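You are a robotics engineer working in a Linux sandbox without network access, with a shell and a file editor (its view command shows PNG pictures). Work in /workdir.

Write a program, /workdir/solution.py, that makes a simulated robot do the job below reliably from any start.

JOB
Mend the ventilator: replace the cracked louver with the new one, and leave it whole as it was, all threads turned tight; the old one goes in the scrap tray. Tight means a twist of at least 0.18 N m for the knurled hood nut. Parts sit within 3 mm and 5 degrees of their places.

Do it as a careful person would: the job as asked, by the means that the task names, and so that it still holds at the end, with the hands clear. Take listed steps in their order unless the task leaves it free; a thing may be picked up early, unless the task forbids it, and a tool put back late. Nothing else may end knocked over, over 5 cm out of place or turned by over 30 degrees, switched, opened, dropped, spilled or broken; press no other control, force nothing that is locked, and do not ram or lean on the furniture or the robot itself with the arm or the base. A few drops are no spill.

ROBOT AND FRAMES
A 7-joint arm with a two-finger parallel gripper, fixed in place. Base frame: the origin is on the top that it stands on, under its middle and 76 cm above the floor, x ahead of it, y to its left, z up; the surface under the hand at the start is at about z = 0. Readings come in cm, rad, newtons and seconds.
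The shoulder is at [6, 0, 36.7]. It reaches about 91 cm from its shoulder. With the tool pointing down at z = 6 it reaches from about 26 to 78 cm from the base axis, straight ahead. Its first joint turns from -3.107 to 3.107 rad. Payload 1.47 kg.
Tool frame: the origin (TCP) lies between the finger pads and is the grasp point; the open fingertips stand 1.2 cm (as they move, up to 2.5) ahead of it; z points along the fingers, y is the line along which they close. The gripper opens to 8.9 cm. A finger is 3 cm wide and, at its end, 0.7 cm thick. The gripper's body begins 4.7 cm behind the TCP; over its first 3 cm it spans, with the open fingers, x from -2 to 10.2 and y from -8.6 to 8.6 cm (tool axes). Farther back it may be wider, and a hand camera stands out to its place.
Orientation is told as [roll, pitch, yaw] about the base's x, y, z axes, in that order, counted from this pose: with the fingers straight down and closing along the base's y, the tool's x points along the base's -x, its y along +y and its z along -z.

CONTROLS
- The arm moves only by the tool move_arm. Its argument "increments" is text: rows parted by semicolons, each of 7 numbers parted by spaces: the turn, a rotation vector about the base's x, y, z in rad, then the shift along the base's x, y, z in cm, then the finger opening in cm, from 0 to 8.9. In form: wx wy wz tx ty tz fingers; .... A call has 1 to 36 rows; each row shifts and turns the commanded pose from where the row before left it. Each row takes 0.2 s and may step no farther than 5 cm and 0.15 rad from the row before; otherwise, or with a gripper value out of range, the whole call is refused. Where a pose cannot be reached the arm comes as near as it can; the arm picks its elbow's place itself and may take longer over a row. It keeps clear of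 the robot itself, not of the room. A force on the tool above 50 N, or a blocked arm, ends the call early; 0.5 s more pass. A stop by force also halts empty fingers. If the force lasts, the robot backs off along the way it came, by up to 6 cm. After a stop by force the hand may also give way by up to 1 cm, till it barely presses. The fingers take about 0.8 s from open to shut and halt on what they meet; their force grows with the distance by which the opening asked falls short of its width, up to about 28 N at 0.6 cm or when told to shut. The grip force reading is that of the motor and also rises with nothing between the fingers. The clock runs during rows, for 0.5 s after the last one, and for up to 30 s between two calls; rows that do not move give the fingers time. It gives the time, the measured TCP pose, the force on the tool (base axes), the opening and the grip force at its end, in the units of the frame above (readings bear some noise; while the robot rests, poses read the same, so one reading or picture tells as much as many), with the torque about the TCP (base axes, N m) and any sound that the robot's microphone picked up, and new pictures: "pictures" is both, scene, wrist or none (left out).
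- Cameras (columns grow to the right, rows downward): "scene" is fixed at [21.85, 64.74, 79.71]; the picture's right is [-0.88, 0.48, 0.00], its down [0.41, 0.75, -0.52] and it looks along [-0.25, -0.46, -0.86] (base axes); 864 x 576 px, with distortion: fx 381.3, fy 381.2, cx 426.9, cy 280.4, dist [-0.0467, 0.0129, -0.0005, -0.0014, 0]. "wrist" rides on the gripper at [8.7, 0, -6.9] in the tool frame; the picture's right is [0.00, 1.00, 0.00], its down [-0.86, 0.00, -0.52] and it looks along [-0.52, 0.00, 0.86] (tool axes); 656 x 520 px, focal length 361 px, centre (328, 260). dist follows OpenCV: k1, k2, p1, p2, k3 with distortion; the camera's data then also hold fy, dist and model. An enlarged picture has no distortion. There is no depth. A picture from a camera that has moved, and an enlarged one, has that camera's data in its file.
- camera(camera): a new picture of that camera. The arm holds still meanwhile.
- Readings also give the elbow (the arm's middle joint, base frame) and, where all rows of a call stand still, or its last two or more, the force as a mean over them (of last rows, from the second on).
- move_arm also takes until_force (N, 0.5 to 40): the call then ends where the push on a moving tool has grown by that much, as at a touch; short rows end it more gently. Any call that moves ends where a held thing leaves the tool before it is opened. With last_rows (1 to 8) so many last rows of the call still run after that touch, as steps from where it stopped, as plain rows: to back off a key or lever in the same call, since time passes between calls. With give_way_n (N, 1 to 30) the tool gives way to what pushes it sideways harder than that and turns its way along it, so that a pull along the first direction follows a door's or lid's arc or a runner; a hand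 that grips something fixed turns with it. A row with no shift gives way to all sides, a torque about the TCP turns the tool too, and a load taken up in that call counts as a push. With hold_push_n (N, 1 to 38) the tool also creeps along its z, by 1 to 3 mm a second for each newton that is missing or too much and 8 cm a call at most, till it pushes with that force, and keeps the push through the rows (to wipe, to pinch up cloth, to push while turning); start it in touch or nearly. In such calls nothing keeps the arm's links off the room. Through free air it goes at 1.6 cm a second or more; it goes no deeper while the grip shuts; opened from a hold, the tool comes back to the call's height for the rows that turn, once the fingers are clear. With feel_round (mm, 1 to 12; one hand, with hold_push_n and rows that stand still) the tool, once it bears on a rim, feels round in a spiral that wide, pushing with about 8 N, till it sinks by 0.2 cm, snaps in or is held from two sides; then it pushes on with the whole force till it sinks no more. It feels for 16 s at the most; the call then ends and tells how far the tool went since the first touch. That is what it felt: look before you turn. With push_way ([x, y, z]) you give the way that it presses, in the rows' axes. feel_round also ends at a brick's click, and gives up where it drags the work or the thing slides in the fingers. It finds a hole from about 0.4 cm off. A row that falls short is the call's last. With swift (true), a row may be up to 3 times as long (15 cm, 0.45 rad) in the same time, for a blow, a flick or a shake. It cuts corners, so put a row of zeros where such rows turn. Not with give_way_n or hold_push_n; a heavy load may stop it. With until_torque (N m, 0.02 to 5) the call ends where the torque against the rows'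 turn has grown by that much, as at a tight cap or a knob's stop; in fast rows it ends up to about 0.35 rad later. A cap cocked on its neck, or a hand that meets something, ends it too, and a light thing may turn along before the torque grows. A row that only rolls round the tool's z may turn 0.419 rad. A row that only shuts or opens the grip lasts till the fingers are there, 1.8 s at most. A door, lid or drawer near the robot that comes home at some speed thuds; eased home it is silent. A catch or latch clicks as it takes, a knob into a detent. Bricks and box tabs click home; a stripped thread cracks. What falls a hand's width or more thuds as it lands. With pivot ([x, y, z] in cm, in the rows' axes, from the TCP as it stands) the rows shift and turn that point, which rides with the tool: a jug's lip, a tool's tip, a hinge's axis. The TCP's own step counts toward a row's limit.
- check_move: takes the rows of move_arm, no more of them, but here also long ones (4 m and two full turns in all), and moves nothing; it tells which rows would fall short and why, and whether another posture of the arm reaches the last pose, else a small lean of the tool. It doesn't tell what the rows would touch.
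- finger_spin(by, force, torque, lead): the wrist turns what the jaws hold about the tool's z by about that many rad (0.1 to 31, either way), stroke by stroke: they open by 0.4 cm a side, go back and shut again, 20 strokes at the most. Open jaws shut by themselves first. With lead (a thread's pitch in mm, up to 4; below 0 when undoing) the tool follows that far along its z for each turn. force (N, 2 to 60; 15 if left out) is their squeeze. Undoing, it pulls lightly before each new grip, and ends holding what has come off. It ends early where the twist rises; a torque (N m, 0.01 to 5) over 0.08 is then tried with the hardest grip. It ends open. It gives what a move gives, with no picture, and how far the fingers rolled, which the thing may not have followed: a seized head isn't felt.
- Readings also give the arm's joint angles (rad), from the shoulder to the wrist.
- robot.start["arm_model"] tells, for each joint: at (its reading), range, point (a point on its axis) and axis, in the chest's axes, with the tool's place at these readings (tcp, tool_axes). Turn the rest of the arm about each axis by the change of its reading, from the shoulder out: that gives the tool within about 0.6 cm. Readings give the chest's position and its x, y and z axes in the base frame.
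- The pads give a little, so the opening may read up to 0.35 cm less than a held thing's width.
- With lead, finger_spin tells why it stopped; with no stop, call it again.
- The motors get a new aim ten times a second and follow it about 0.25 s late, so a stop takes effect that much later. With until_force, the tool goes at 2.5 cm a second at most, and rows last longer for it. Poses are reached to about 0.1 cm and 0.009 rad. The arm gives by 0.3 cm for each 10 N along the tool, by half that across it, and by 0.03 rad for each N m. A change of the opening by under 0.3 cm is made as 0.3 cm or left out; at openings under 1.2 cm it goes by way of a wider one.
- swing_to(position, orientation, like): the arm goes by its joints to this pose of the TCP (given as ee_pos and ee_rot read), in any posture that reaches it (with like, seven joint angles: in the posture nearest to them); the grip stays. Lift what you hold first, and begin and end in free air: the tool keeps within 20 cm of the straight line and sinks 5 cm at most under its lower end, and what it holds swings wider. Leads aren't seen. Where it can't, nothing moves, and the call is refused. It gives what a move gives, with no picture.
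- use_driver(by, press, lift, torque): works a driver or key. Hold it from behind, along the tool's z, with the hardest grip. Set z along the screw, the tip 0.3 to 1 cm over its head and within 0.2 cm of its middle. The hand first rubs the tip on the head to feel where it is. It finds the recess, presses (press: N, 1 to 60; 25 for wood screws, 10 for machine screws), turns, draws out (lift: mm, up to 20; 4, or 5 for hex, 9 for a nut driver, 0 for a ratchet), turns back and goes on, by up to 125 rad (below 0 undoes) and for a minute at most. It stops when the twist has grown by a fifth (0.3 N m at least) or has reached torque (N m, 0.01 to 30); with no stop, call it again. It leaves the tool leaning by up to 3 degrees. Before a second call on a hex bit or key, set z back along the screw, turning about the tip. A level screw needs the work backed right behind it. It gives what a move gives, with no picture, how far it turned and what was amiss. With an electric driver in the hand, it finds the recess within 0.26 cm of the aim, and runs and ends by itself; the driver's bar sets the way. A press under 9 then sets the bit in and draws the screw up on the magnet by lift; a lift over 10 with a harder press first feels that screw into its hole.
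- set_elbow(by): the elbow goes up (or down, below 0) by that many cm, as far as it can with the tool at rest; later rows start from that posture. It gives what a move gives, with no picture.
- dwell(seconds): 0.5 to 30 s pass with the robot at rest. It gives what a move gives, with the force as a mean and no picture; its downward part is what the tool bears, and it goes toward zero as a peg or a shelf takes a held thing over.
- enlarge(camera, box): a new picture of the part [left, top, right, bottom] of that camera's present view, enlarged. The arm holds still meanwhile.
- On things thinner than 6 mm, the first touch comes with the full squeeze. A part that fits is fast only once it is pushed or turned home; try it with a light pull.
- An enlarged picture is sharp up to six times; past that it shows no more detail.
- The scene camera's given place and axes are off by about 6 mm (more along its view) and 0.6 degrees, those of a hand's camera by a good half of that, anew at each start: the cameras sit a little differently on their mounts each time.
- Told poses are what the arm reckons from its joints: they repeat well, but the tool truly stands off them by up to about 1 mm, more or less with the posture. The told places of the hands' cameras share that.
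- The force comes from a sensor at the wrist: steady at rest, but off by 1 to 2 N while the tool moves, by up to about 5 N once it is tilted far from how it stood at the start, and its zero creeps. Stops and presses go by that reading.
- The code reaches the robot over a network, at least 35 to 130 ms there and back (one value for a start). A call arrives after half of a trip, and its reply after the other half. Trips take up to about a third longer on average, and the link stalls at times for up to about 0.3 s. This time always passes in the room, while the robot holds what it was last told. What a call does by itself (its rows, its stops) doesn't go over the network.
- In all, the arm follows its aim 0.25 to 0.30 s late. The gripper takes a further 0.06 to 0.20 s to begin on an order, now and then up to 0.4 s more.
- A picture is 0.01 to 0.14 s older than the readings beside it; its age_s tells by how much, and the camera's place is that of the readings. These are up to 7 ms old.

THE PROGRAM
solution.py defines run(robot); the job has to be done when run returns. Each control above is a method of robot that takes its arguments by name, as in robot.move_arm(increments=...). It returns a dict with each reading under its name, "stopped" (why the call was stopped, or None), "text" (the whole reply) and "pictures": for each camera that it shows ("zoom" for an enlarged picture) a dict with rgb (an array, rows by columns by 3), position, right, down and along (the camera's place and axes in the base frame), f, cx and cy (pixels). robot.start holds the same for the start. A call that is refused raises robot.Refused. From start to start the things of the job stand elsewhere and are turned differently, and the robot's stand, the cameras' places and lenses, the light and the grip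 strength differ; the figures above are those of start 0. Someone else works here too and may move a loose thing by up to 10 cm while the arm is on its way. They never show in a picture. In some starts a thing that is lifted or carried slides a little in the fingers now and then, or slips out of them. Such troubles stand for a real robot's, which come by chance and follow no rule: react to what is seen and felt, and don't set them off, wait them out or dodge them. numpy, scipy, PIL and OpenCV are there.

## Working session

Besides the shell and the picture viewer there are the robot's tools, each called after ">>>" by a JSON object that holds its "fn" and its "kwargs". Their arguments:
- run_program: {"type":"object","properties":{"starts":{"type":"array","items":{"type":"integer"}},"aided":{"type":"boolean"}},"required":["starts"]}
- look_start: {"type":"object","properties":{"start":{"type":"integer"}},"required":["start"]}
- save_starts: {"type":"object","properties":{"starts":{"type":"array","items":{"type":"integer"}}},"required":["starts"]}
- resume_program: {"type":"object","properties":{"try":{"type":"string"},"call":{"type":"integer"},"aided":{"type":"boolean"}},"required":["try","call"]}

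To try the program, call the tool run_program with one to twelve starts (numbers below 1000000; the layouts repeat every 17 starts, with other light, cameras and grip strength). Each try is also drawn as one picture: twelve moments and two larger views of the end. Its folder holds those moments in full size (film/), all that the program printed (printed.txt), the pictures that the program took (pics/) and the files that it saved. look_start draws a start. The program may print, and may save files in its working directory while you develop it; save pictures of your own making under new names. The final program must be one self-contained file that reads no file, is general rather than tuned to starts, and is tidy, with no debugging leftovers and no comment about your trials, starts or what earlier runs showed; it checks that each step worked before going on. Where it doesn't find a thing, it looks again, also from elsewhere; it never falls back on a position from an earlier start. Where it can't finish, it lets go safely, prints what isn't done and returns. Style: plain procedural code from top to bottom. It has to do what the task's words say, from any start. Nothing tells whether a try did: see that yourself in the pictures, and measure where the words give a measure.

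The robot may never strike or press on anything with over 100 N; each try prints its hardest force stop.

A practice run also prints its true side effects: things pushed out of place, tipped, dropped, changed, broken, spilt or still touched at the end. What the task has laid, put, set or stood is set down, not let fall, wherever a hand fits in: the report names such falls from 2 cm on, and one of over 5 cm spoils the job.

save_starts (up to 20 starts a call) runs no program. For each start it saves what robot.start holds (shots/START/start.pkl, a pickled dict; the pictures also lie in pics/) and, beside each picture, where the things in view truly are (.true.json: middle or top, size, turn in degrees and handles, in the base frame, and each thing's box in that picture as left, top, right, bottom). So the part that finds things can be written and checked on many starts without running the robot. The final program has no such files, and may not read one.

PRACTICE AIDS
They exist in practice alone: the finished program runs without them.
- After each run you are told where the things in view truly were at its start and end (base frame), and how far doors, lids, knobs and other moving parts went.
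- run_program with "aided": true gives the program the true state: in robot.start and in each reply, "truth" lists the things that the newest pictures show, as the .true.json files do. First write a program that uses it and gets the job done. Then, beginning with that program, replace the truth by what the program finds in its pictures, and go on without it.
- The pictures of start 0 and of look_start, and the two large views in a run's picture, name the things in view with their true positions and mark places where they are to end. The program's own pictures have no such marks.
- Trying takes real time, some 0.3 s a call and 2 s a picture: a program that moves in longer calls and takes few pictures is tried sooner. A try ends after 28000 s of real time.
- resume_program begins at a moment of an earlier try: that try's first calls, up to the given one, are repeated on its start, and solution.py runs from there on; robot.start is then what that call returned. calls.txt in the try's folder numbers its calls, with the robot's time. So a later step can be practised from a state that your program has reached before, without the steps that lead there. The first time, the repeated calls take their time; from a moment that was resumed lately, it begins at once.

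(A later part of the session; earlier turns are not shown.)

```bash
cd /workdir && cat src/e_move.py src/f_sight.py
```

```text
# ---------------------------------------------------------------- moving

class Trouble(Exception):
    """A step did not work; it may be tried again."""


class NoRoom(Trouble):
    """Something is in the hand's way."""


class Hopeless(Exception):
    """The job cannot be finished."""


def note(reading):
    """Keeps a reading.  S['aim'] tracks the commanded pose; a stop, or a row that falls short,
    sets it to the measured one."""
    S['reading'] = reading
    S['tcp'] = np.array(reading['ee_pos'], float)
    S['tool'] = Rotation.from_euler('xyz', reading['ee_rot']).as_matrix() @ DOWN
    S['halt'] = reading.get('stopped') or 'out of reach' * ('out of reach' in reading.get('text', ''))
    if S['halt'] or 'aim' not in S:
        S['aim'] = S['tcp'], S['tool']


def trim():
    """In free air, takes up a part of the difference between the tracked and the measured pose."""
    position, axes = S['aim']
    S['aim'] = position + 0.4 * (S['tcp'] - position), turn_by(0.4 * turn_between(axes, S['tool'])) @ axes


def holding(name):
    return abs(S['reading']['opening'] - PARTS[name]['width']) < 0.5


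def follow(poses, opening=None, **options):
    """Moves through the poses (position, axes), one to a row; False if it was stopped."""
    S['opening'] = S['opening'] if opening is None else opening
    for first in range(0, len(poses), 36):
        rows = []
        for position, axes in poses[first:first + 36]:
            row = [*turn_between(S['aim'][1], axes), *(position - S['aim'][0]), S['opening']]
            rows.append(' '.join('%.5f' % x for x in row))
            S['aim'] = position, axes
        try:
            note(S['robot'].move_arm(increments=';'.join(rows), **options))
        except S['robot'].Refused as refusal:
            S['aim'] = S['tcp'], S['tool']
            raise Trouble('a move was refused: %s' % refusal)
        if S['held'] and (not holding(S['held']) or 'left the tool' in S['halt']):
            raise Trouble('the %s left the fingers' % S['held'])
        if S['halt']:
            return False
    return True


def path(start, end, step=3.0):
    """Poses from start to end, round the shoulder, with the last joint kept within its range."""
    (p, a), (q, b) = start, end
    swing = wrap(bearing(q) - bearing(p))
    spin = swing - (twist_of(q, b) - twist_of(p, a))
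    slant = upright(yaw_of(a)).T @ a
    tip = turn_between(slant, upright(yaw_of(b)).T @ b)
    near, far = apart(p, SHOULDER), apart(q, SHOULDER)
    length = np.linalg.norm([swing * max(near, far), far - near, q[2] - p[2]])
    count = int(np.ceil(max(length / step, np.hypot(spin, np.linalg.norm(tip)) / 0.13, 1)))
    return [(at(SHOULDER + (near + t * (far - near)) * heading(bearing(p) + t * swing), p[2] + t * (q[2] - p[2])),
             upright(yaw_of(a) + t * spin) @ turn_by(t * tip) @ slant) for t in np.arange(1, count + 1) / count]


def move(position, axes=None, step=3.0, **options):
    return follow(path(S['aim'], (position, S['aim'][1] if axes is None else axes), step), **options)


def rest(rows=1, **options):
    return follow([S['aim']] * rows, **options)


def within_reach(position, axes):
    while stretch(position, axes) > 0.1 and apart(position, SHOULDER) > 40:
        position = position - 0.2 * heading(bearing(position))
    return position, axes


def askew():
    """By how much the last joint differs from where it stands with the elbow over the arm."""
    return abs(wrap(S['reading']['joint angles'][6] - twist_of(*S['aim'])))


def straighten():
    """Brings the elbow over the arm; a wound-up arm is lifted and swung to its usual posture."""
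    note(S['robot'].set_elbow(by=30))
    if askew() > 1.2 or abs(S['reading']['joint angles'][4]) > 2.0:
        move(*within_reach(at(S['tcp'], 38), S['tool']))
        angle = bearing(S['tcp'])
        position = at(SHOULDER + 42 * heading(angle), 42)
        orientation = Rotation.from_matrix(twisted(position, 0.0) @ DOWN).as_euler('xyz')
        log('SWING', S['reading']['joint angles'])
        try:
            note(S['robot'].swing_to(position=position.tolist(), orientation=orientation.tolist(),
                                     like=[float(angle), 0.0, 0.0, 1.7, 0.0, 1.4, 0.0]))
        except S['robot'].Refused as refusal:
            raise Trouble('the arm cannot be unwound: %s' % refusal)
        S['aim'] = S['tcp'], S['tool']


def travel(position, axes, opening=None):
    """Goes up as far as needed, across and down to a pose in free air; close to clutter it feels
    its way."""
    if askew() > 0.25 and (lean(-S['tool'][:, 2]) < 0.2 or S['wound']):
        straighten()
    start = S['aim']
    tree = obstacles(scenery())
    for level in (0, 14, 27, 35):
        level = max(level, start[0][2], position[2])
        rise, drop = (at(start[0], level), start[1]), (at(position, level), axes)
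        across = path(rise, drop, 2.0)
        room = min(gaps(across, S['opening'], tree))
        if S['held']:
            middles = np.array([p + a @ S['in hand'][0] for p, a in across]) + UP * height(S['held']) / 2
            room = min(room, min(tree.query(middles)[0].min(), from_clutter(middles).min())
                       - height(S['held']) / 2)
        if room > 2.5 or (apart(start[0], position) < 1.5 and len(across) < 3):
            break
    brisk, wary = path(start, rise) + path(rise, drop), path(drop, (position, axes), 2.0)
    while wary and gaps(wary[:1], opening or S['opening'], tree)[1] > 0.5:
        brisk.append(wary.pop(0))
    if wary:
        log('wary', len(wary), position)
    S['wound'] = not (follow([within_reach(*pose) for pose in brisk], opening)
                      and follow([within_reach(*pose) for pose in wary], until_force=8))
    if S['wound']:
        raise NoRoom('the arm was stopped on its way: %s' % S['halt'])


def feel_down(position, force=3.0):
    """Goes gently down toward a position; gives how far above it a touch stopped the tool."""
    axes = S['aim'][1]
    for stage, step in ((position + 1.3 * UP, 0.45), (position, 0.15)):
        while S['tcp'][2] > stage[2] + 0.15:
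            before = S['tcp'][2]
            if move(stage, axes, step, until_force=force):
                break
            if before - S['tcp'][2] < 0.15 or S['tcp'][2] < position[2] + 0.9:
                return S['tcp'][2] - position[2]
    return 0.0


def look():
    """A picture of the hand camera, taken in free air."""
    rest(pictures='wrist')
    trim()
    return make_view('wrist')


def raise_elbow():
    """Turns the last joint away from its stop and brings the elbow over the arm."""
    joint = S['reading']['joint angles'][6]
    position, axes = S['aim']
    follow([(position, turn_by(UP * np.sign(joint) * a) @ axes) for a in np.arange(0, abs(joint) - 1.0, 0.13)])
    note(S['robot'].set_elbow(by=30))
# ---------------------------------------------------------------- sighting the things of the job

def held_solid():
    foot, axis = S['in hand']
    return S['held'], S['tcp'] + S['tool'] @ foot, S['tool'] @ axis


def held_skew():
    """The pitch of the tool at which the held part stands upright."""
    return np.arctan2(S['in hand'][1][0], -S['in hand'][1][2])


def held_square():
    return abs(held_skew()) < (0.06 if S['held'] == 'nut' else 0.2)


def middle_of(solid):
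    return solid[1] + solid[2] * PARTS[solid[0]]['waist']


def posed(name, middle, axis):
    return name, middle - axis * PARTS[name]['waist'], axis


def depth(name, axis):
    """How far a part reaches down from its middle."""
    r, z = np.array(PARTS[name]['shape'], float).T
    return np.max(r * np.hypot(axis[0], axis[1]) - (z - PARTS[name]['waist']) * axis[2])


def refit(views, solid, spread, others, axes=np.eye(3)):
    """Fits a part, as (quality, solid).  The spread frees its shifts along and turns about the axes."""
    free = np.nonzero(spread)[0]

    def model(numbers):
        change = np.zeros(6)
        change[free] = numbers
        return [posed(solid[0], middle_of(solid) + axes @ change[:3], turn_by(axes @ change[3:]) @ solid[2])]

    numbers, quality = fit(views, model, 0.0 * free, np.array(spread)[free], [8, 5, 3, 2, 2], others)
    return quality, model(numbers)[0]


def best_of(fits):
    return max(fits, key=lambda found: found[0], default=(0.0, None))


def likeness(view, solid):
    """How well the part's colour fills the solid's outline in a picture and ends there."""
    points = surface(solid)
    points = points[past_tray(view, points) | (points[:, 2] == points[:, 2].max())]
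    body = fill_hull(np.zeros(view['rgb'].shape[:2], np.uint8), project(view, points))
    band = cv2.dilate(body, np.ones((21, 21), np.uint8)) - cv2.dilate(body, np.ones((7, 7), np.uint8))
    maps = view['colours']
    colour = dict(white=maps['pale'], black=maps['black'] - maps['white'], ochre=maps['ochre'])[PARTS[solid[0]]['colour']]
    body, band = body * past_fingers(view), band * past_fingers(view)
    return (colour * body).sum() / (body.sum() + 20) - 0.5 * max((colour * band).sum() / (band.sum() + 20), 0)


def wrong_way_round(view, solid):
    """The nut's top is plain and its foot shows the dark bore; True where the end that faces
    the camera does not look as this pose has it."""
    name, foot, axis = solid
    facing = axis @ unit(eye(view)[0] - foot)
    if name != 'nut' or abs(facing) < 0.55:
        return False
    spokes = np.array([heading(a) for a in np.arange(0, 6.2, 0.4)]) @ frame(axis).T
    points = foot + axis * height(name) * (facing > 0) + np.array([0.15, 0.8])[:, None, None] * spokes
    middle, ring = sample(view['rgb'], project(view, points)).mean((1, 2)) + 8
    log('  bore', facing, middle / ring)
    return (middle < 0.72 * ring) != (facing < 0)


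def rated(views, solid, spread, axes=np.eye(3)):
    """Fits a loose part; its quality counts only as far as its colour bears it out in all the views."""
    others = scenery(solid[0])
    quality, solid = refit(views, solid, spread, others, axes)
    shown = [view for view in views if visible(view, middle_of(solid)[None] + UP, others)[0]] or views
    quality *= min(np.mean([max(likeness(view, solid), 0) for view in shown]) / 0.75, 1.2)
    return quality * (1 - 0.6 * np.mean([wrong_way_round(view, solid) for view in shown])), solid


def sight_held(view):
    """Measures how the held part sits between the pads.  It may have slid along the fingers; a shift
    across them or a turn is believed only where it fits clearly better."""
    name, foot, axis = held_solid()
    tool = S['tool']
    quality, solid = refit([view], (name, foot, axis), [0, 0, 0.5], [], tool)
    trials = [(0.07, [0.5, 0, 0.5], [(0, 0, 0)]), (0.1, [0.5, 0, 0.5, 0, 0.2], [(0, 0, 0)])]
    if quality < 0.62:
        trials = [(0.0, [0, 0, 0.5], [(0, z, 0) for z in (-0.5, 0.5, 1.0, 1.5, 2.0)]),
                  (0.07, [0.5, 0, 0.5], [(x, 0, 0) for x in (-0.6, 0, 0.6)]),
                  (0.1, [0.5, 0, 0.5, 0, 0.2], [(0, 0, a) for a in (-0.5, -0.25, 0, 0.25, 0.5)])]
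    for margin, spread, changes in trials:
        starts = [posed(name, middle_of(solid) + tool @ [x, 0, z], turn_by(tool[:, 1] * a) @ solid[2])
                  for x, z, a in changes]
        found = best_of([refit([view], start, spread, [], tool) for start in starts])
        log('  held?', quality, found[0], tool.T @ (found[1][1] - S['tcp']), tool.T @ found[1][2])
        if found[0] > quality + margin:
            quality, solid = found
    log('held', name, quality, tool.T @ (solid[1] - S['tcp']), tool.T @ solid[2])
    if quality < 0.4:
        raise Trouble('the %s does not show between the fingers' % name)
    S['in hand'] = tool.T @ (solid[1] - S['tcp']), tool.T @ solid[2]


def sight_pole(view):
    """Brings the pole's place up to date; gives how far off it was."""
    held = [held_solid()] if S['held'] else []
    thing = 'ventilator' if 'hood' in S['on'] else 'pole'
    for attempt in range(3):
        guess = S['pole']
        if attempt == 2:
            guess = (candidates([view], thing, guess, 14, count=1) or [(0, guess)])[0][1]
        if attempt:
            guess = guess + best_shift([view], stack(guess, S['on']), 3.0, held)[0]
        centre, quality = fit([view], lambda n: stack(n, S['on']), guess[:2], [1, 1], [6, 3], held)
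        centre, quality = fit([view], lambda n: stack(n, S['on'], n[2:]), [*centre, 0, 0], [1, 1, 0.1, 0.1],
                              [3, 2, 2], held)
        log('pole', centre, quality)
        if quality > 0.5:
            off, S['pole'] = apart(centre, S['pole']), at(centre, 0)
            return off
    raise Trouble('the pole does not show where it should')


def height_on_rod(view, name):
    """The height of a part's foot on the rod, or None if it is not there."""
    starts = [(name, at(S['pole'], PARTS[name]['seat'] + z), UP) for z in (0, 0.6)]
    quality, solid = best_of([refit([view], start, [0, 0, 0.5], scenery(name)) for start in starts])
    quality = max(quality, refit([view], solid, [0.1, 0.1], scenery(name))[0])
    log('on rod', name, quality, likeness(view, solid), solid[1][2])
    return solid[1][2] if quality + 0.4 * likeness(view, solid) > 0.58 else None


def standing(views, name, near, within, count=2):
    """The best fit of a part that stands upright on the table or in the tray."""
    fits = []
    for _, place in candidates(views, name, near, within, count=count):
        foot = at(place, TRAY_FLOOR * in_tray(place))
        foot = foot + best_shift(views, [(name, foot, UP)], 1.5, scenery(name))[0]
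        fits.append(rated(views, (name, foot, UP), [1, 1]))
    return best_of(fits)


def sight_part(view, name):
    """Brings a loose part's pose up to date; gives how far off it was, or None if it is not seen."""
    last = S['loose'][name]
    spread = [1, 1] if abs(last[2][2]) > 0.999 else [1, 1, 0, 0, 0, 0.1]
    quality, solid = rated([view], last, spread)
    if quality < 0.7:
        shifted = name, last[1] + best_shift([view], [last], 1.8, scenery(name))[0], last[2]
        quality, solid = best_of([(quality, solid), rated([view], shifted, spread)])
    if quality < 0.5 and lean(last[2]) < 0.05:
        quality, solid = best_of([(quality, solid), standing([view], name, last[1], 13)])
    log('part', name, quality, likeness(view, solid), *solid[1:])
    if quality < 0.42:
        S['last seen'][name] = S['loose'].pop(name)[1]
        return None
    S['loose'][name] = solid
    return apart(solid[1], last[1])


def sight_tray(views, near=None):
    """Brings the tray's place up to date; False if these views do not show it well."""
    for _, place in candidates(views, 'tray', near, 16, count=2):
        centre, yaw, quality = max((fit_tray(view, place) for view in views), key=lambda found: found[2])
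        log('tray', centre, yaw, quality)
        if quality > 0.88:
            S['tray'] = centre, yaw
            account_for(centre, 10.5)
            return True
    return False


def overviews(place):
    """Views all round from high up: over the place first, then over the pole and on a ring round it."""
    ring = [S['pole'] + 22 * heading(bearing(S['pole']) + a) for a in (1.6, -1.6, 2.6, -2.6, 0.6, -0.6)]
    for centre in [place] + [p for p in [S['pole']] + ring if apart(p, place) > 6]:
        position = at(SHOULDER + np.clip(apart(centre, SHOULDER), 32, 62) * heading(bearing(centre)), 38)
        views = []
        for twist in np.array([2.1, 0, -2.1]) * (1 if twist_of(*S['aim']) > 0 else -1):
            travel(position, twisted(position, twist))
            views.append(look())
            carve(views[-1])
        yield views


def find_tray(place):
    if not any(sight_tray(views) for views in overviews(place)):
        raise Hopeless('the scrap tray is not to be seen')


def tumbled(views, name, place, level):
    """The best fit of a part that may lie in any way near a place, or lean on something there."""
    fits = []
    for _, spot in candidates(views, name, place, 5, level, 1):
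        floor = level or TRAY_FLOOR * in_tray(spot) + PARTS['pole']['shape'][3][1] * (apart(spot, S['pole']) < 6.7)
        for tilt in PARTS[name]['rests']:
            slanted = 0 < tilt < np.pi
            starts = []
            for angle in np.arange(12 if slanted else 1) * np.pi / 6:
                axis = np.cos(tilt) * UP + np.sin(tilt) * heading(angle)
                solid = posed(name, at(spot, floor + depth(name, axis)), axis)
                shift, score = best_shift(views, [solid], 1.8, scenery(name))
                starts.append((score, (name, solid[1] + shift, axis)))
            for _, solid in sorted(starts, key=lambda start: -start[0])[:4]:
                fits.append(rated(views, solid, [1, 1, 0, 0, 0, 0.2 * slanted]))
    log('tumbled', name, [(round(q, 2), *middle_of(s).round(1), *s[2].round(2)) for q, s in sorted(fits, key=lambda f: -f[0])[:5]])
    quality, solid = best_of(fits)
    if 0 < quality < 0.7:
        for _, start in sorted(fits, key=lambda found: -found[0])[:4]:
            for _ in range(2):
                free, start = rated(views, start, [1, 1, 0.5, 0.2, 0.2], frame(start[2]))
            log('  free', free, middle_of(start), start[2])
            if free > quality + 0.15 and -0.3 < middle_of(start)[2] - depth(name, start[2]) - level < 3:
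                quality, solid = free - 0.1, start
    return quality, solid


def examine(name, place, level, least=0.5):
    """Looks closely from two sides at what lies at a place, and keeps it if it fits the part."""
    options = []
    for z in (11, 17, 24, 32):
        for twist in TWISTS[::2]:
            position, axes = within_reach(at(place, level + z), twisted(place, twist))
            line = np.linspace(at(place, level + 2.5), position + axes @ S['hand camera'][0], 80)
            hidden = any(inside(line, solid, 1.0).any() for solid in scenery(name))
            options.append((0.2 * z + 4 * hidden, position, axes))
    poses = [pose for _, *pose in roomiest(options, 8.9, scenery(name))]
    poses = poses[:1] + [p for p in poses if abs(wrap(yaw_of(p[1]) - yaw_of(poses[0][1]))) > 1.1][:1]
    views = []
    for pose in poses:
        travel(*pose, 8.9)
        views.append(look())
    quality, solid = tumbled(views, name, place, level) if views else (0.0, None)
    if quality > least:
        S['loose'][name] = solid
        account_for(solid[1], radius(name) + 3)
    return quality > least


def search(name, least):
    """Looks for a part on the rod, on the plate and on the table; True once it is found."""
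    last = S['last seen'].get(name, S['pole'])
    tried = [solid[1] for solid in S['loose'].values()]
    for views in overviews(last):
        if apart(views[0]['tcp'], S['pole']) < 15:
            sight_pole(views[-1])
            if sum(height_on_rod(view, name) is not None for view in views) >= 2:
                S['on'].append(name)
                return True
        spots = [(score - 0.4 * (name == 'nut' and apart(place, S['pole']) < 7), place, 0.0)
                 for score, place in candidates(views, name, last, 45, count=8)]
        spots += [(score - 0.1, place, PLATE) for score, place in candidates(views, name, S['pole'], 6, PLATE, 1)]
        spots = sorted(spots, key=lambda spot: 0.01 * apart(spot[1], last) - spot[0])
        log('spots', [(round(s, 2), *p[:2], l) for s, p, l in spots])
        for _, place, level in [s for s in spots if all(apart(s[1], p) > 2 for p in tried)][:2]:
            if examine(name, place, level, least):
                return True
            tried.append(place)
    return False


def find(name):
    if not (search(name, 0.5) or search(name, 0.38)):
        raise Hopeless('the %s is not to be seen' % name)


def spot_ventilator(views):
    """The ventilator's rough place, from these views or from a sweep over the table."""
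    first, level = bearing(S['tcp']), max(S['tcp'][2], 44)
    for turn in (0, 0.6, -0.6, 1.2, -1.2, None):
        for score, place in candidates(views, 'ventilator', count=1):
            if score > 0.85:
                return place
        if turn is not None:
            position = at(SHOULDER + 42 * heading(np.clip(first + turn, -2.2, 2.2)), level)
            views = []
            for twist in (2.1, 0, -2.1):
                move(position, twisted(position, twist))
                views.append(look())
    raise Hopeless('the ventilator is not to be seen')


def survey():
    """Finds the ventilator, the tray and the new louver, maps the free room, and measures how the
    hand camera sits on its mount."""
    views = [make_view('scene'), make_view('wrist')]
    position, axes = views[1]['camera']
    S['hand camera'] = S['tool'].T @ (position - S['tcp']), S['tool'].T @ axes
    for view in views:
        carve(view)
    raise_elbow()
    spread = [2, 2] + [0.4] * 3 + [0.006] * 3 + [0.003] * 2
    for _ in range(3):
        centre, views = spot_ventilator(views[-2:]), []
        for k, twist in enumerate(np.linspace(SWING, -SWING, 4) * (1 if twist_of(*S['aim']) > 0 else -1)):
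            position = at(centre, 46) + twisted(centre, twist)[:, 1] * 6 * (-1) ** k
            move(*within_reach(position, twisted(position, twist)))
            views.append(look())
        S['mount'] = np.zeros(8)
        centre = spot_ventilator(views)
        centre = centre + best_shift(views, stack(centre, ASSEMBLY), 2.5)[0]
        numbers, quality = fit(views, lambda n: stack(n, ASSEMBLY), [*centre[:2], *S['mount']], spread,
                               [10, 6, 3, 2, 2], calibrate=True)
        if quality > 0.7:
            break
    else:
        raise Hopeless('the ventilator does not look as it should')
    S['pole'] = at(numbers, 0)
    for twist in np.array([1.57, -1.57]) * (1 if twist_of(*S['aim']) > 0 else -1):
        move(at(S['pole'], 26), twisted(S['pole'], twist))
        views.append(look())
    kept = S['mount']
    numbers, quality = fit(views, lambda n: stack(n, ASSEMBLY), [*numbers[:2], *kept], spread, [5, 3, 2, 2],
                           calibrate=True)
    log('mount', numbers, quality)
    if quality < 0.7:
        S['mount'] = kept
    sight_pole(views[-1])
    for view in views:
        carve(view)
    account_for(S['pole'], 10)
    account_for(SHOULDER, 18)
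    if not sight_tray(views[:4]):
        find_tray(S['pole'])
    quality, solid = standing(views[:4], 'new louver', S['pole'], 45, 4)
    log('new louver', quality, solid)
    if quality > 0.55:
        S['loose']['new louver'] = solid
        account_for(solid[1], 6)
    else:
        find('new louver')
```

```bash
cd /workdir && cat src/g_job.py; cat dev/build.py dev/log.py dev/resume.py
```

```text
# ---------------------------------------------------------------- taking and putting

def choose(options, opening, name):
    """The roomiest of the poses (penalty, position, axes) that the arm can take."""
    for _, position, axes in roomiest(options, opening, scenery(name))[:12]:
        if lean(-axes[:, 2]) < 0.2 or in_reach(position, axes):
            return position, axes
    raise NoRoom('there is no room for the hand at the %s' % name)


def in_reach(position, axes):
    poses = [S['aim']] + path(S['aim'], (at(position, 30), axes), 12) + [(position, axes)]
    poses = poses[::len(poses) // 30 + 1] + poses[-1:]
    rows = [' '.join('%.5f' % x for x in (*turn_between(a, b), *(q - p), S['opening']))
            for (p, a), (q, b) in zip(poses, poses[1:])]
    return 'would fall short' not in S['robot'].check_move(increments=';'.join(rows))


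def shut_on(solid):
    """Shuts the fingers on a part and notes how it sits in them."""
    name, foot, axis = solid
    rest(4, opening=0.0)
    if not holding(name):
        rest(3)
    if not holding(name):
        rest(3, opening=spread_for(name))
        raise Trouble('the fingers missed the %s' % name)
    S['held'] = name
    S['in hand'] = (S['tool'].T @ (foot - S['tcp'])) * [1, 0, 1], unit((S['tool'].T @ axis) * [1, 0, 1])


def let_go(opening):
    S['held'] = None
    rest(3, opening=opening)


def grip_place(solid, axes):
    """Where the TCP goes to grip a part with the tool in these axes."""
    name, _, axis = solid
    back = PARTS[name]['grip'] - PARTS[name]['waist']
    position = middle_of(solid) - axes[:, 2] * back
    ground = middle_of(solid)[2] - depth(name, axis)
    tips = position[2] + axes[2, 2] * tip_reach(PARTS[name]['width']) - 1.5 * abs(axes[2, 0])
    return position + UP * max(ground + 0.3 - tips, 0)


def grips(solid, square):
    """The ways to grip a loose part, as (penalty, position, axes).  One that has tumbled is gripped
    so that it can be set down more upright; with square, the hand does not lean for one that stands."""
    name, foot, axis = solid
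    if abs(axis[2]) > 0.99:
        yaws = np.pi + bearing(foot) - TWISTS
    else:
        yaws = np.arctan2(axis[1], axis[0]) + np.array([0, np.pi])
    options = []
    for yaw in yaws:
        for pitch in [0.0] if square and axis[2] > 0.99 else PITCHES:
            axes = upright(yaw) @ turn_by([0, pitch, 0])
            skew = np.arctan2(axis @ axes[:, 0], -axis @ axes[:, 2])
            left = abs(skew - np.clip(skew, PITCHES[0], PITCHES[-1]))
            penalty = 12 * left + 2 * abs(pitch) + (lean(axis) < 0.8) * (4 * abs(skew) + 2 * (abs(skew) > 0.1))
            options.append((penalty, grip_place(solid, axes), axes))
    best = min(option[0] for option in options)
    return [option for option in options if option[0] < best + 7]


def reach_for(name, options, opening):
    """Looks at a loose part once more and brings the open fingers round it, in the roomiest of the poses."""
    position, axes = choose(options, opening, name)
    offset = position - middle_of(S['loose'][name])
    travel(position - 5 * axes[:, 2], axes, opening)
    off = sight_part(look(), name)
    if off is None or off > 1.0:
        raise Trouble('the %s is not where it was' % name)
    position = middle_of(S['loose'][name]) + offset
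    move(position - 4 * axes[:, 2], axes)
    if not move(position, axes, 0.5, until_force=5) and np.linalg.norm(S['tcp'] - position) > 0.4:
        move(position - 5 * axes[:, 2], axes, 1.5)
        raise NoRoom('the fingers met something on their way to the %s' % name)


def draw_out(name):
    """Draws a part that lies against something into the open, by any grip that fits."""
    solid, opening = S['loose'][name], PARTS[name]['width'] + 1.6
    options = []
    for twist in TWISTS:
        for pitch in PITCHES:
            axes = twisted(solid[1], twist, pitch)
            across = unit(at(axes[:, 0], 0))
            options += [(2 * abs(pitch) + 2 * abs(x), grip_place(solid, axes) + x * across, axes)
                        for x in (-1, -0.5, 0, 0.5, 1)]
    reach_for(name, options, opening)
    (position, axes), middle, tree = S['aim'], middle_of(S['loose'].pop(name)), obstacles(scenery())

    def room(way):
        steps = np.linspace(0.25, 1, 4)[:, None] * way
        part = np.minimum(tree.query(middle + steps)[0], from_clutter(middle + steps)) - radius(name)
        return np.minimum(part, [gaps([(position + step, axes)], opening, tree)[0] for step in steps]).sum()

    way = max((length * heading(a) for length in (3, 6) for a in np.arange(16) * np.pi / 8), key=room)
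    log('draw out', name, position - middle, axes[:, 1], axes[:, 2], way)
    rest(4, opening=0.0)
    move(position + way + 0.2 * UP, axes, 0.5, until_force=5)
    S['last seen'][name] = middle + S['tcp'] - position
    let_go(opening)
    move(S['aim'][0] - 5 * axes[:, 2], axes, 1.5)
    examine(name, S['last seen'][name], 0.0)


def pick_up(name, square):
    """Grips a loose part and lifts it a little."""
    try:
        reach_for(name, grips(S['loose'][name], square), spread_for(name))
    except NoRoom:
        draw_out(name)
        raise
    shut_on(S['loose'][name])
    del S['loose'][name]
    position, axes = S['aim']
    move(position - 2.5 * axes[:, 2] + 2.5 * UP, axes, 1.5)


def poses_on_rod(name, offset, pitch=0.0):
    """Poses that put the given point of the tool at a part's seat, at any twist."""
    seat = at(S['pole'], PARTS[name]['seat'])
    return [(0.0, seat - axes @ offset, axes) for axes in (twisted(seat, t, pitch) for t in TWISTS)]


def bears_pole():
    return S['reading']['ft_force'][2] < -5


def lift_off(name):
    """Draws the held part up and off the rod."""
    position, axes = S['aim']
    clear = at(position, ROD_TOP + 0.8 + PARTS[name]['grip'])
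    for _ in range(3):
        passed = move(clear, axes, 0.5, until_force=7)
        if bears_pole():
            break
        if passed:
            S['on'].remove(name)
            return move(clear + 2.7 * UP, axes, 1.5)
    move(position, axes, 0.3)
    raise Trouble('the %s sticks on the rod' % name)


def take_off(name):
    """Takes the top part off the rod."""
    if name == 'nut':
        unscrew()
    else:
        grip = PARTS[name]['grip']
        _, axes = choose(poses_on_rod(name, grip * UP), spread_for(name), name)
        travel(at(S['pole'], 24.5), axes, spread_for(name))
        if sight_pole(look()) > 1.0:
            raise Trouble('the pole is not where it was')
        position = at(S['pole'], PARTS[name]['seat'] + grip)
        move(at(position, 23.5), axes)
        if not move(position, axes, 0.5, until_force=5) and S['tcp'][2] > position[2] + 0.4:
            raise Trouble('the fingers met something on their way to the %s' % name)
        shut_on((name, at(position, PARTS[name]['seat']), UP))
    lift_off(name)


def locate(name):
    if not S['held'] and name not in S['on'] and name not in S['loose']:
        find(name)


def take(name):
    """Takes a part from wherever it is, so that it is held about square."""
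    for count in range(5):
        locate(name)
        if name in S['on']:
            take_off(name)
        elif not S['held']:
            pick_up(name, count > 0)
        sight_held(look())
        if held_square():
            return
        park(name)
    raise Trouble('the %s cannot be gripped square' % name)


def standing_poses(place, yaws):
    """Poses that set the held part down at a place, as upright as can be."""
    name, (foot, axis) = S['held'], S['in hand']
    middle = middle_of((name, foot, axis))
    options = []
    for extra in (0, 0.15, -0.15, 0.3):
        for yaw in yaws:
            axes = upright(yaw) @ turn_by([0, np.clip(held_skew() + extra, PITCHES[0], PITCHES[-1]), 0])
            position = place + UP * depth(name, axes @ axis) - axes @ middle
            options.append((20 * abs(extra), position, axes))
    return options


def set_down(position, axes, opening):
    """Lowers the held part till it stands, lets go of it and looks where it stays."""
    name = S['held']
    move(position + 4 * UP, axes)
    above = feel_down(position - 0.8 * UP) - 0.8
    log('set down', name, above)
    if above > 2.2:
        raise Trouble('the %s met something on its way down' % name)
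    _, foot, axis = held_solid()
    let_go(opening)
    S['last seen'][name] = foot
    move(S['aim'][0] - 5 * axes[:, 2], axes, 1.5)
    if lean(axis) < 0.5:
        S['loose'][name] = name, at(middle_of((name, foot, axis)), TRAY_FLOOR * in_tray(foot)), UP
        if sight_part(look(), name) is not None:
            return
    if not examine(name, foot, 0.0):
        raise Trouble('the %s is not where it was set down' % name)


def park(name):
    """Sets the held part down on a bare piece of the table."""
    for _ in range(4):
        options = []
        for penalty, place in parking_places(name):
            yaws = np.pi + bearing(place) - TWISTS[::2]
            options += [(penalty + extra, *pose) for extra, *pose in standing_poses(place, yaws) if extra == 0]
        position, axes = choose(options, spread_for(name), name)
        place = at(position + axes @ middle_of((name, *S['in hand'])), 0)
        travel(position + 12 * UP, axes)
        patch = np.linalg.norm(FLOOR - place, axis=-1) < radius(name) + 2.5
        bare = looks_bare(look(), patch)
        log('park', place, bare)
        S['bare'][patch] = False
        if bare:
            set_down(position, axes, spread_for(name))
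            S['bare'][patch] = True
            return
    raise Trouble('there is no bare place for the %s' % name)


def scrap(name):
    """Sets the held part down in the middle of the tray."""
    opening = PARTS[name]['width'] + 1.2
    for level in (24, 8, 8, 8):
        centre, yaw = S['tray']
        yaws = [yaw + side * np.pi / 2 + a for side in (-1, 1) for a in np.arange(-0.9, 1.0, 0.15)]
        position, axes = choose(standing_poses(at(centre, TRAY_FLOOR), yaws), opening, name)
        travel(position + level * UP, axes)
        if not sight_tray([look()], centre):
            find_tray(centre)
        elif level == 8 and apart(S['tray'][0], centre) < 1.0:
            break
    else:
        raise Trouble('the tray does not stay in its place')
    set_down(position + S['tray'][0] - centre, axes, opening)
    if not in_tray(middle_of(S['loose'][name]), 2.5):
        raise Trouble('the %s is not in the tray' % name)


def find_rod(name, axes, seat):
    """Lowers the held part over the rod.  Where it lands on the rod's end, it is tried again a
    little to the side, round and round."""
    size = 0.11 if name == 'nut' else 0.22
    misses = [0 * UP] + [size * r * heading(a) for r in (1, 2) for a in (0, np.pi, 1, -1, 2.1, -2.1)]
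    foot, axis = S['in hand']
    highest = 0.0
    for miss in misses + misses[:3]:
        over = at(S['pole'], 0) - axes @ (foot + miss)
        move(over + (ROD_TOP + 0.4) * UP, axes, 0.45, until_force=4)
        above = feel_down(over + (seat - 0.6) * UP, 4.0) - 0.6
        log('find rod', name, miss[:2], above)
        if above < (max(0.15, highest - 0.36) if name == 'nut' else 0.6):
            S['in hand'] = foot + miss, axis
            return
        if not -1.0 < seat + above - ROD_TOP < 0.3:
            break
        highest = max(highest, above)
        move(at(S['aim'][0], over[2] + ROD_TOP + 0.4), axes, 0.5)
        trim()
    raise Trouble('the %s does not go on the rod' % name)


def put_on(name, seat):
    """Threads the held part on the rod and lowers it till its foot is at the seat."""
    options = poses_on_rod(name, S['in hand'][0], held_skew())
    _, axes = choose(options[:2] if name == 'nut' else options, spread_for(name), name)
    travel(at(S['pole'], ROD_TOP + 3.5) - axes @ S['in hand'][0], axes)
    view = look()
    sight_held(view)
    if sight_pole(view) > 1.0 or not held_square():
        raise Trouble('the %s or the pole has shifted' % name)
    axes = upright(yaw_of(axes)) @ turn_by([0, held_skew(), 0])
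    move(at(S['pole'], ROD_TOP + 2.2) - axes @ S['in hand'][0], axes)
    trim()
    find_rod(name, axes, seat)
    S['on'].append(name)


def sight_on_rod(name):
    """Brings the pole's place up to date and gives the height of a part's foot on the rod."""
    view = look()
    if sight_pole(view) > 1.0:
        raise Trouble('the pole is not where it was')
    level = height_on_rod(view, name)
    if level is None:
        S['on'].remove(name)
        S['last seen'][name] = S['pole']
        raise Trouble('the %s is not on the rod' % name)
    return level


def leave_seated(name):
    """Lets go of a part on the rod and checks from above that it is on its seat."""
    let_go(spread_for(name))
    move(at(S['aim'][0], 25.5), step=1.5)
    if abs(sight_on_rod(name) - PARTS[name]['seat']) > 0.3:
        raise Trouble('the %s is not on its seat' % name)


# ---------------------------------------------------------------- the nut

def stroke(level, start, end, lead=0.0, step=0.4, **options):
    """Turns the hand from one twist to another, with the held nut on the pole's axis; it sinks by
    lead for each rad."""
    across = S['in hand'][0][0] if S['held'] else 0.0
    poses = []
    for twist in np.linspace(start, end, int(np.ceil(abs(end - start) / step)) + 1):
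        axes = twisted(S['pole'], twist)
        poses.append((at(S['pole'], level - lead * (twist - start)) - across * axes[:, 0], axes))
    return follow(path(S['aim'], poses[0]) + poses[1:], **options)


def pressed_turn(by):
    """Turns the held nut on a little, or off below 0, under a light push that keeps the pole from
    turning along."""
    position, axes = S['aim']
    count = int(np.ceil(abs(by) / 0.06))
    follow([(position, turn_by(-UP * by * (k + 1) / count) @ axes) for k in range(count)], hold_push_n=5)
    S['aim'] = at(position, S['tcp'][2] - GIVE * S['reading']['ft_force'][2]), S['aim'][1]


def open_and_return(level, twist):
    let_go(5.0)
    stroke(level, twist_of(*S['aim']), twist)
    trim()


def sight_nut():
    S['nut foot'] = np.clip(sight_on_rod('nut'), PARTS['nut']['seat'], NUT_LOOSE)


def grip_nut(twist):
    """Grips the nut on the rod; gives the height of the TCP."""
    position, axes = at(S['pole'], S['nut foot'] + PARTS['nut']['grip']), twisted(S['pole'], twist)
    if S['tcp'][2] < position[2] + 1:
        move(position, axes)
    elif not move(position, axes, 0.5, until_force=5):
        raise Trouble('the fingers met something on their way to the nut')
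    shut_on(('nut', at(position, S['nut foot']), UP))
    S['in hand'] = PARTS['nut']['grip'] * UP, -UP
    return position[2]


def nut_is_free():
    """Tries the held nut with a light pull; one that does not follow is eased back."""
    (position, axes), before = S['aim'], S['tcp'][2]
    move(position + 0.5 * UP, axes, 0.075, until_force=3.5)
    log('pull', S['tcp'][2] - before, S['reading']['ft_force'], bool(S['reading']['stopped']))
    if S['tcp'][2] > before + 0.33 and not bears_pole():
        return True
    move(position, axes)
    return False


def undo_gently(level):
    """An undoing stroke near the thread's end.  A nut that resists there would turn the pole along,
    so it is turned on a little, which sets it right."""
    for _ in range(2):
        if stroke(level, twist_of(*S['aim']), -SWING, LEAD, 0.15, until_torque=0.15):
            return True
        twist = twist_of(*S['aim'])
        stroke(level, twist, twist + 0.5, LEAD, 0.15, until_torque=0.15)
    return False


def unscrew():
    """Turns the nut off its thread, stroke by stroke, and ends holding it."""
    travel(at(S['pole'], 25.5), twisted(S['pole'], SWING), 5.0)
    for count in range(18):
        if count % 3 == 0:
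            sight_nut()
        level = grip_nut(SWING)
        near_end = S['nut foot'] > NUT_LOOSE - 0.25
        if count == 0 and not near_end:
            pressed_turn(-0.6)
            log('loosened', twist_felt(), S['reading']['ft_force'], S['tcp'][2] - level)
        if not (undo_gently(level) if near_end else stroke(level, twist_of(*S['aim']), -SWING, LEAD)):
            raise Trouble('the nut does not turn')
        if near_end and nut_is_free():
            return
        S['nut foot'] = min(S['nut foot'] + 2 * SWING * LEAD, NUT_LOOSE)
        open_and_return(level + 2 * SWING * LEAD, SWING)
    raise Trouble('the nut does not come off')


def twist_felt():
    return S['reading']['wrist_torque'][2]


def turn_tight(zero):
    """Turns the nut on in small steps from where it met resistance; True once it is tight."""
    twists = []
    while twist_of(*S['aim']) < SWING + 0.3 and len(twists) < 12:
        pressed_turn(0.05)
        twists.append(twist_felt() - zero)
        log('tight', twists[-1], twist_of(*S['aim']), S['tcp'][2], S['reading']['ft_force'], S['reading']['opening'], S['reading']['finger_force'])
        if len(twists) > 2 and (np.mean(twists[-3:]) >= TIGHT or sum(t > 0.8 * TIGHT for t in twists) >= 6):
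            return True
        if len(twists) > 4 and max(twists) < 0.08:
            break
    return False


def start_thread():
    """Gives the held nut its first turn and checks that the thread has taken it."""
    stroke(S['tcp'][2] - 0.03, twist_of(*S['aim']), SWING, LEAD, 0.14, until_torque=0.12)
    if nut_is_free():
        lift_off('nut')
        raise Trouble('the nut has not caught its thread')
    S['caught'] = True


def screw_down():
    """Turns the nut down its thread, stroke by stroke, and ends holding it once it is tight."""
    seat = PARTS['nut']['seat']
    for count in range(16):
        open_and_return(S['aim'][0][2], -SWING)
        if count % 3 == 0:
            sight_nut()
            if count and S['nut foot'] > NUT_LOOSE - 0.15:
                break
        zero = twist_felt()
        level = grip_nut(-SWING)
        step = 0.4 if S['nut foot'] > seat + 0.2 else 0.15
        if not stroke(level, -SWING, SWING, LEAD, step, until_torque=0.12) and turn_tight(zero):
            S['caught'] = False
            return
        S['nut foot'] = max(S['nut foot'] - 2 * SWING * LEAD, seat)
    S['caught'] = False
    raise Trouble('the nut does not get tight')


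# ---------------------------------------------------------------- the job

def set_aside(name):
    take(name)
    park(name)


def discard(name):
    take(name)
    scrap(name)


def install(name):
    take(name)
    put_on(name, PARTS[name]['seat'])
    leave_seated(name)


def fasten(name):
    locate(name)
    if name in S['on'] and S['caught']:
        travel(at(S['pole'], 25.5), twisted(S['pole'], -SWING), 5.0)
    else:
        take(name)
        put_on(name, NUT_LOOSE)
        start_thread()
    screw_down()
    leave_seated(name)


def recover():
    """After a step that failed: gives up a part that is gone or fast, and backs off."""
    name = S['held']
    gone = name and not holding(name)
    if gone:
        S['last seen'][name] = at(S['tcp'], 0)
        S['loose'].pop(name, None)
        S['on'] = [n for n in S['on'] if n != name]
    if gone or name in S['on']:
        let_go(spread_for(name))
    position, axes = S['aim']
    clear = ROD_TOP + 7 if apart(position, S['pole']) < 4 else min(position[2] + 4, 38)
    move(position - axes[:, 2] * max(clear - position[2], 0), axes, 1.0)


def persist(step, name):
    """Does a step with a part, trying again where it fails."""
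    for attempt in range(10):
        try:
            if attempt:
                recover()
            if attempt % 3 == 2 and S['held']:
                park(S['held'])
            return step(name)
        except Trouble as trouble:
            print('Trying again:', trouble)
            log('TROUBLE', trouble, S['tcp'], S['reading']['opening'], S['halt'])
    raise Hopeless('the %s could not be brought to its place' % name)


def withdraw():
    """Sets down what is held and takes the hand up and clear."""
    try:
        if S['held']:
            recover()
        if S['held']:
            park(S['held'])
        position, axes = S['aim']
        move(*within_reach(at(position, max(position[2], 36)), axes))
    except Trouble as trouble:
        print('The hand could not be taken clear:', trouble)


def run(robot):
    S.clear()
    S.update({'robot': robot, 'opening': 8.9, 'held': None, 'mount': np.zeros(8), 'pole': np.zeros(3),
              'on': list(ASSEMBLY), 'nut foot': PARTS['nut']['seat'], 'caught': False, 'wound': False, 'loose': {},
              'last seen': {}, 'tray': None, 'clutter': None,
              'free': np.zeros(ROOM.shape[:3], bool), 'bare': np.zeros(FLOOR.shape[:2], bool)})
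    note(robot.start)
    steps = [(set_aside, 'nut', 'take the nut off'),
             (set_aside, 'hood', 'take the hood off'),
             (discard, 'cracked louver', 'put the cracked louver in the scrap tray'),
             (install, 'new louver', 'put the new louver on'),
             (install, 'hood', 'put the hood on'),
             (fasten, 'nut', 'screw the nut on tight')]
    try:
        survey()
        while steps:
            persist(*steps[0][:2])
            steps.pop(0)
        print('The ventilator is mended.')
    except (Trouble, Hopeless) as reason:
        print('Stopped: %s. Not done: %s.' % (reason, '; '.join(step[2] for step in steps)))
    withdraw()"""build.py [extra files]: src/*.py (+ extras) -> solution.py"""
import sys,glob
parts=sorted(glob.glob('/workdir/src/*.py'))+sys.argv[1:]
open('/workdir/solution.py','w').write('\n\n\n'.join(open(p).read().strip('\n') for p in parts)+'\n')
def log(*items):
    def text(x):
        if isinstance(x, (float, np.floating)): return '%.2f' % x
        if isinstance(x, (np.ndarray, list, tuple)): return '[' + ' '.join(map(text, x)) + ']'
        return str(x)
    with open('log.txt', 'a') as f:
        f.write('%.0f ' % S['reading']['clock'] + ' '.join(map(text, items)) + '\n')


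_look = look


def look():
    import json
    view = _look()
    r = S['reading']
    with open('looks.txt', 'a') as f:
        f.write(json.dumps(dict(t=r['clock'], ee_pos=r['ee_pos'], ee_rot=r['ee_rot'], opening=r['opening'], mount=list(S['mount']), held=S['held'], nut=S['nut foot'], cam=[x.tolist() for x in S['hand camera']],
                                hand=[list(x) for x in S['in hand']] if S['held'] else None, pole=list(S['pole']), on=S['on'],
                                tray=[list(S['tray'][0]), S['tray'][1]] if S['tray'] else None,
                                loose={k: [list(s[1]), list(s[2])] for k, s in S['loose'].items()})) + '\n')
    return view


def checkpoint():
    import pickle, gzip
    keep = {k: v for k, v in S.items() if k not in ('robot', 'reading', 'clutter')}
    pickle.dump(keep, gzip.open('ck_%04d.pkl' % round(S['reading']['clock']), 'wb', 1))


_take, _persist, _put_on, _note = take, persist, put_on, note


def note(reading):
    _note(reading)
    heard = [l for l in reading.get('text', '').split('\n') if 'sound' in l or 'heard' in l or 'microphone' in l]
    if heard:
        log('SOUND', *heard)


def take(name):
    checkpoint()
    return _take(name)


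def put_on(name, seat):
    checkpoint()
    return _put_on(name, seat)


def persist(step, name):
    S['brought'] = S.get('brought', 0) + 1
    if S['brought'] < S.get('skip', 0):
        return
    log('STEP', name, step.__name__)
    return _persist(step, name)
"""resume.py run time [extra.py]: builds solution.py to go on from a checkpoint; prints the call to resume at"""
import sys,glob,subprocess,re
run,t=sys.argv[1],float(sys.argv[2])
f=min(glob.glob(f'/workdir/runs/{run}/ck_*.pkl'),key=lambda f:abs(int(f[-8:-4])-t)); t=int(f[-8:-4])
calls=[(int(l.split()[0]),float(l.split()[1])) for l in open(f'/workdir/runs/{run}/calls.txt') if re.match(r'\d+ [\d.]+ s',l)]
import pickle,gzip,base64
data=base64.b64encode(open(f,'rb').read()).decode()
open('/tmp/ck.py','w').write(f'''
def survey():
    import pickle, gzip, base64
    S.update(pickle.loads(gzip.decompress(base64.b64decode("{data}"))))
    S['skip'], S['brought'] = S['brought'], 0
    S.setdefault('caught', False); S.setdefault('wound', False)
    note(S['reading'])
    if np.linalg.norm(S['aim'][0] - S['tcp']) > 0.5:
        S['aim'] = S['tcp'], S['tool']
    if 'experiment' in globals():
        experiment()
        raise Hopeless('experiment over')
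''')
subprocess.run(['python3','/workdir/dev/build.py','/workdir/dev/log.py','/tmp/ck.py']+sys.argv[3:])
print(f,[c for c in calls if abs(c[1]-t)<1.6])
```

```bash
cd /workdir && python3 dev/resume.py 035_start125 195
```

```text
/workdir/runs/035_start125/ck_0195.pkl [(80, 193.7), (81, 195.4)]
```

>>> {"fn": "resume_program", "kwargs": {"try": "035_start125", "call": 81}}

```text
start 125: the program ran to its end; ended at 838 s after 291 calls; force stops 0; side effects: wj scrap was pushed out of place; picture: runs/037_start125/film.png
truly, at the start (base frame, cm): cover pole middle [48.2, 26.2, 9.9], turned -139.0 degrees; louver middle [32.4, 35.8, 1.7], turned 49.0 degrees; rain hood middle [48.2, 26.2, 16.9], turned -139.0 degrees; knurled hood nut middle [48.2, 26.2, 19.7], turned -139.0 degrees; cracked louver middle [48.2, 26.2, 14.2], turned -139.0 degrees; scrap tray top [58.3, 38.5, 0.4], turned -135.0 degrees; cover pole leaflet middle [35.9, -7.4, 13.3], turned -121.0 degrees
truly, at the end (base frame, cm): cover pole middle [48.2, 26.6, 9.9], turned 172.0 degrees; rain hood middle [48.2, 26.6, 16.9], turned 172.0 degrees; knurled hood nut middle [48.2, 26.6, 19.7], turned 140.0 degrees; cracked louver middle [53.1, 41.7, 2.1], turned 180.0 degrees; scrap tray top [53.1, 41.7, 0.4], turned -135.0 degrees; scrap tray middle [53.1, 41.7, 1.4], turned -135.0 degrees
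Trying again: there is no room for the hand at the nut
Trying again: the nut left the fingers
Trying again: there is no room for the hand at the nut
The ventilator is mended.
```

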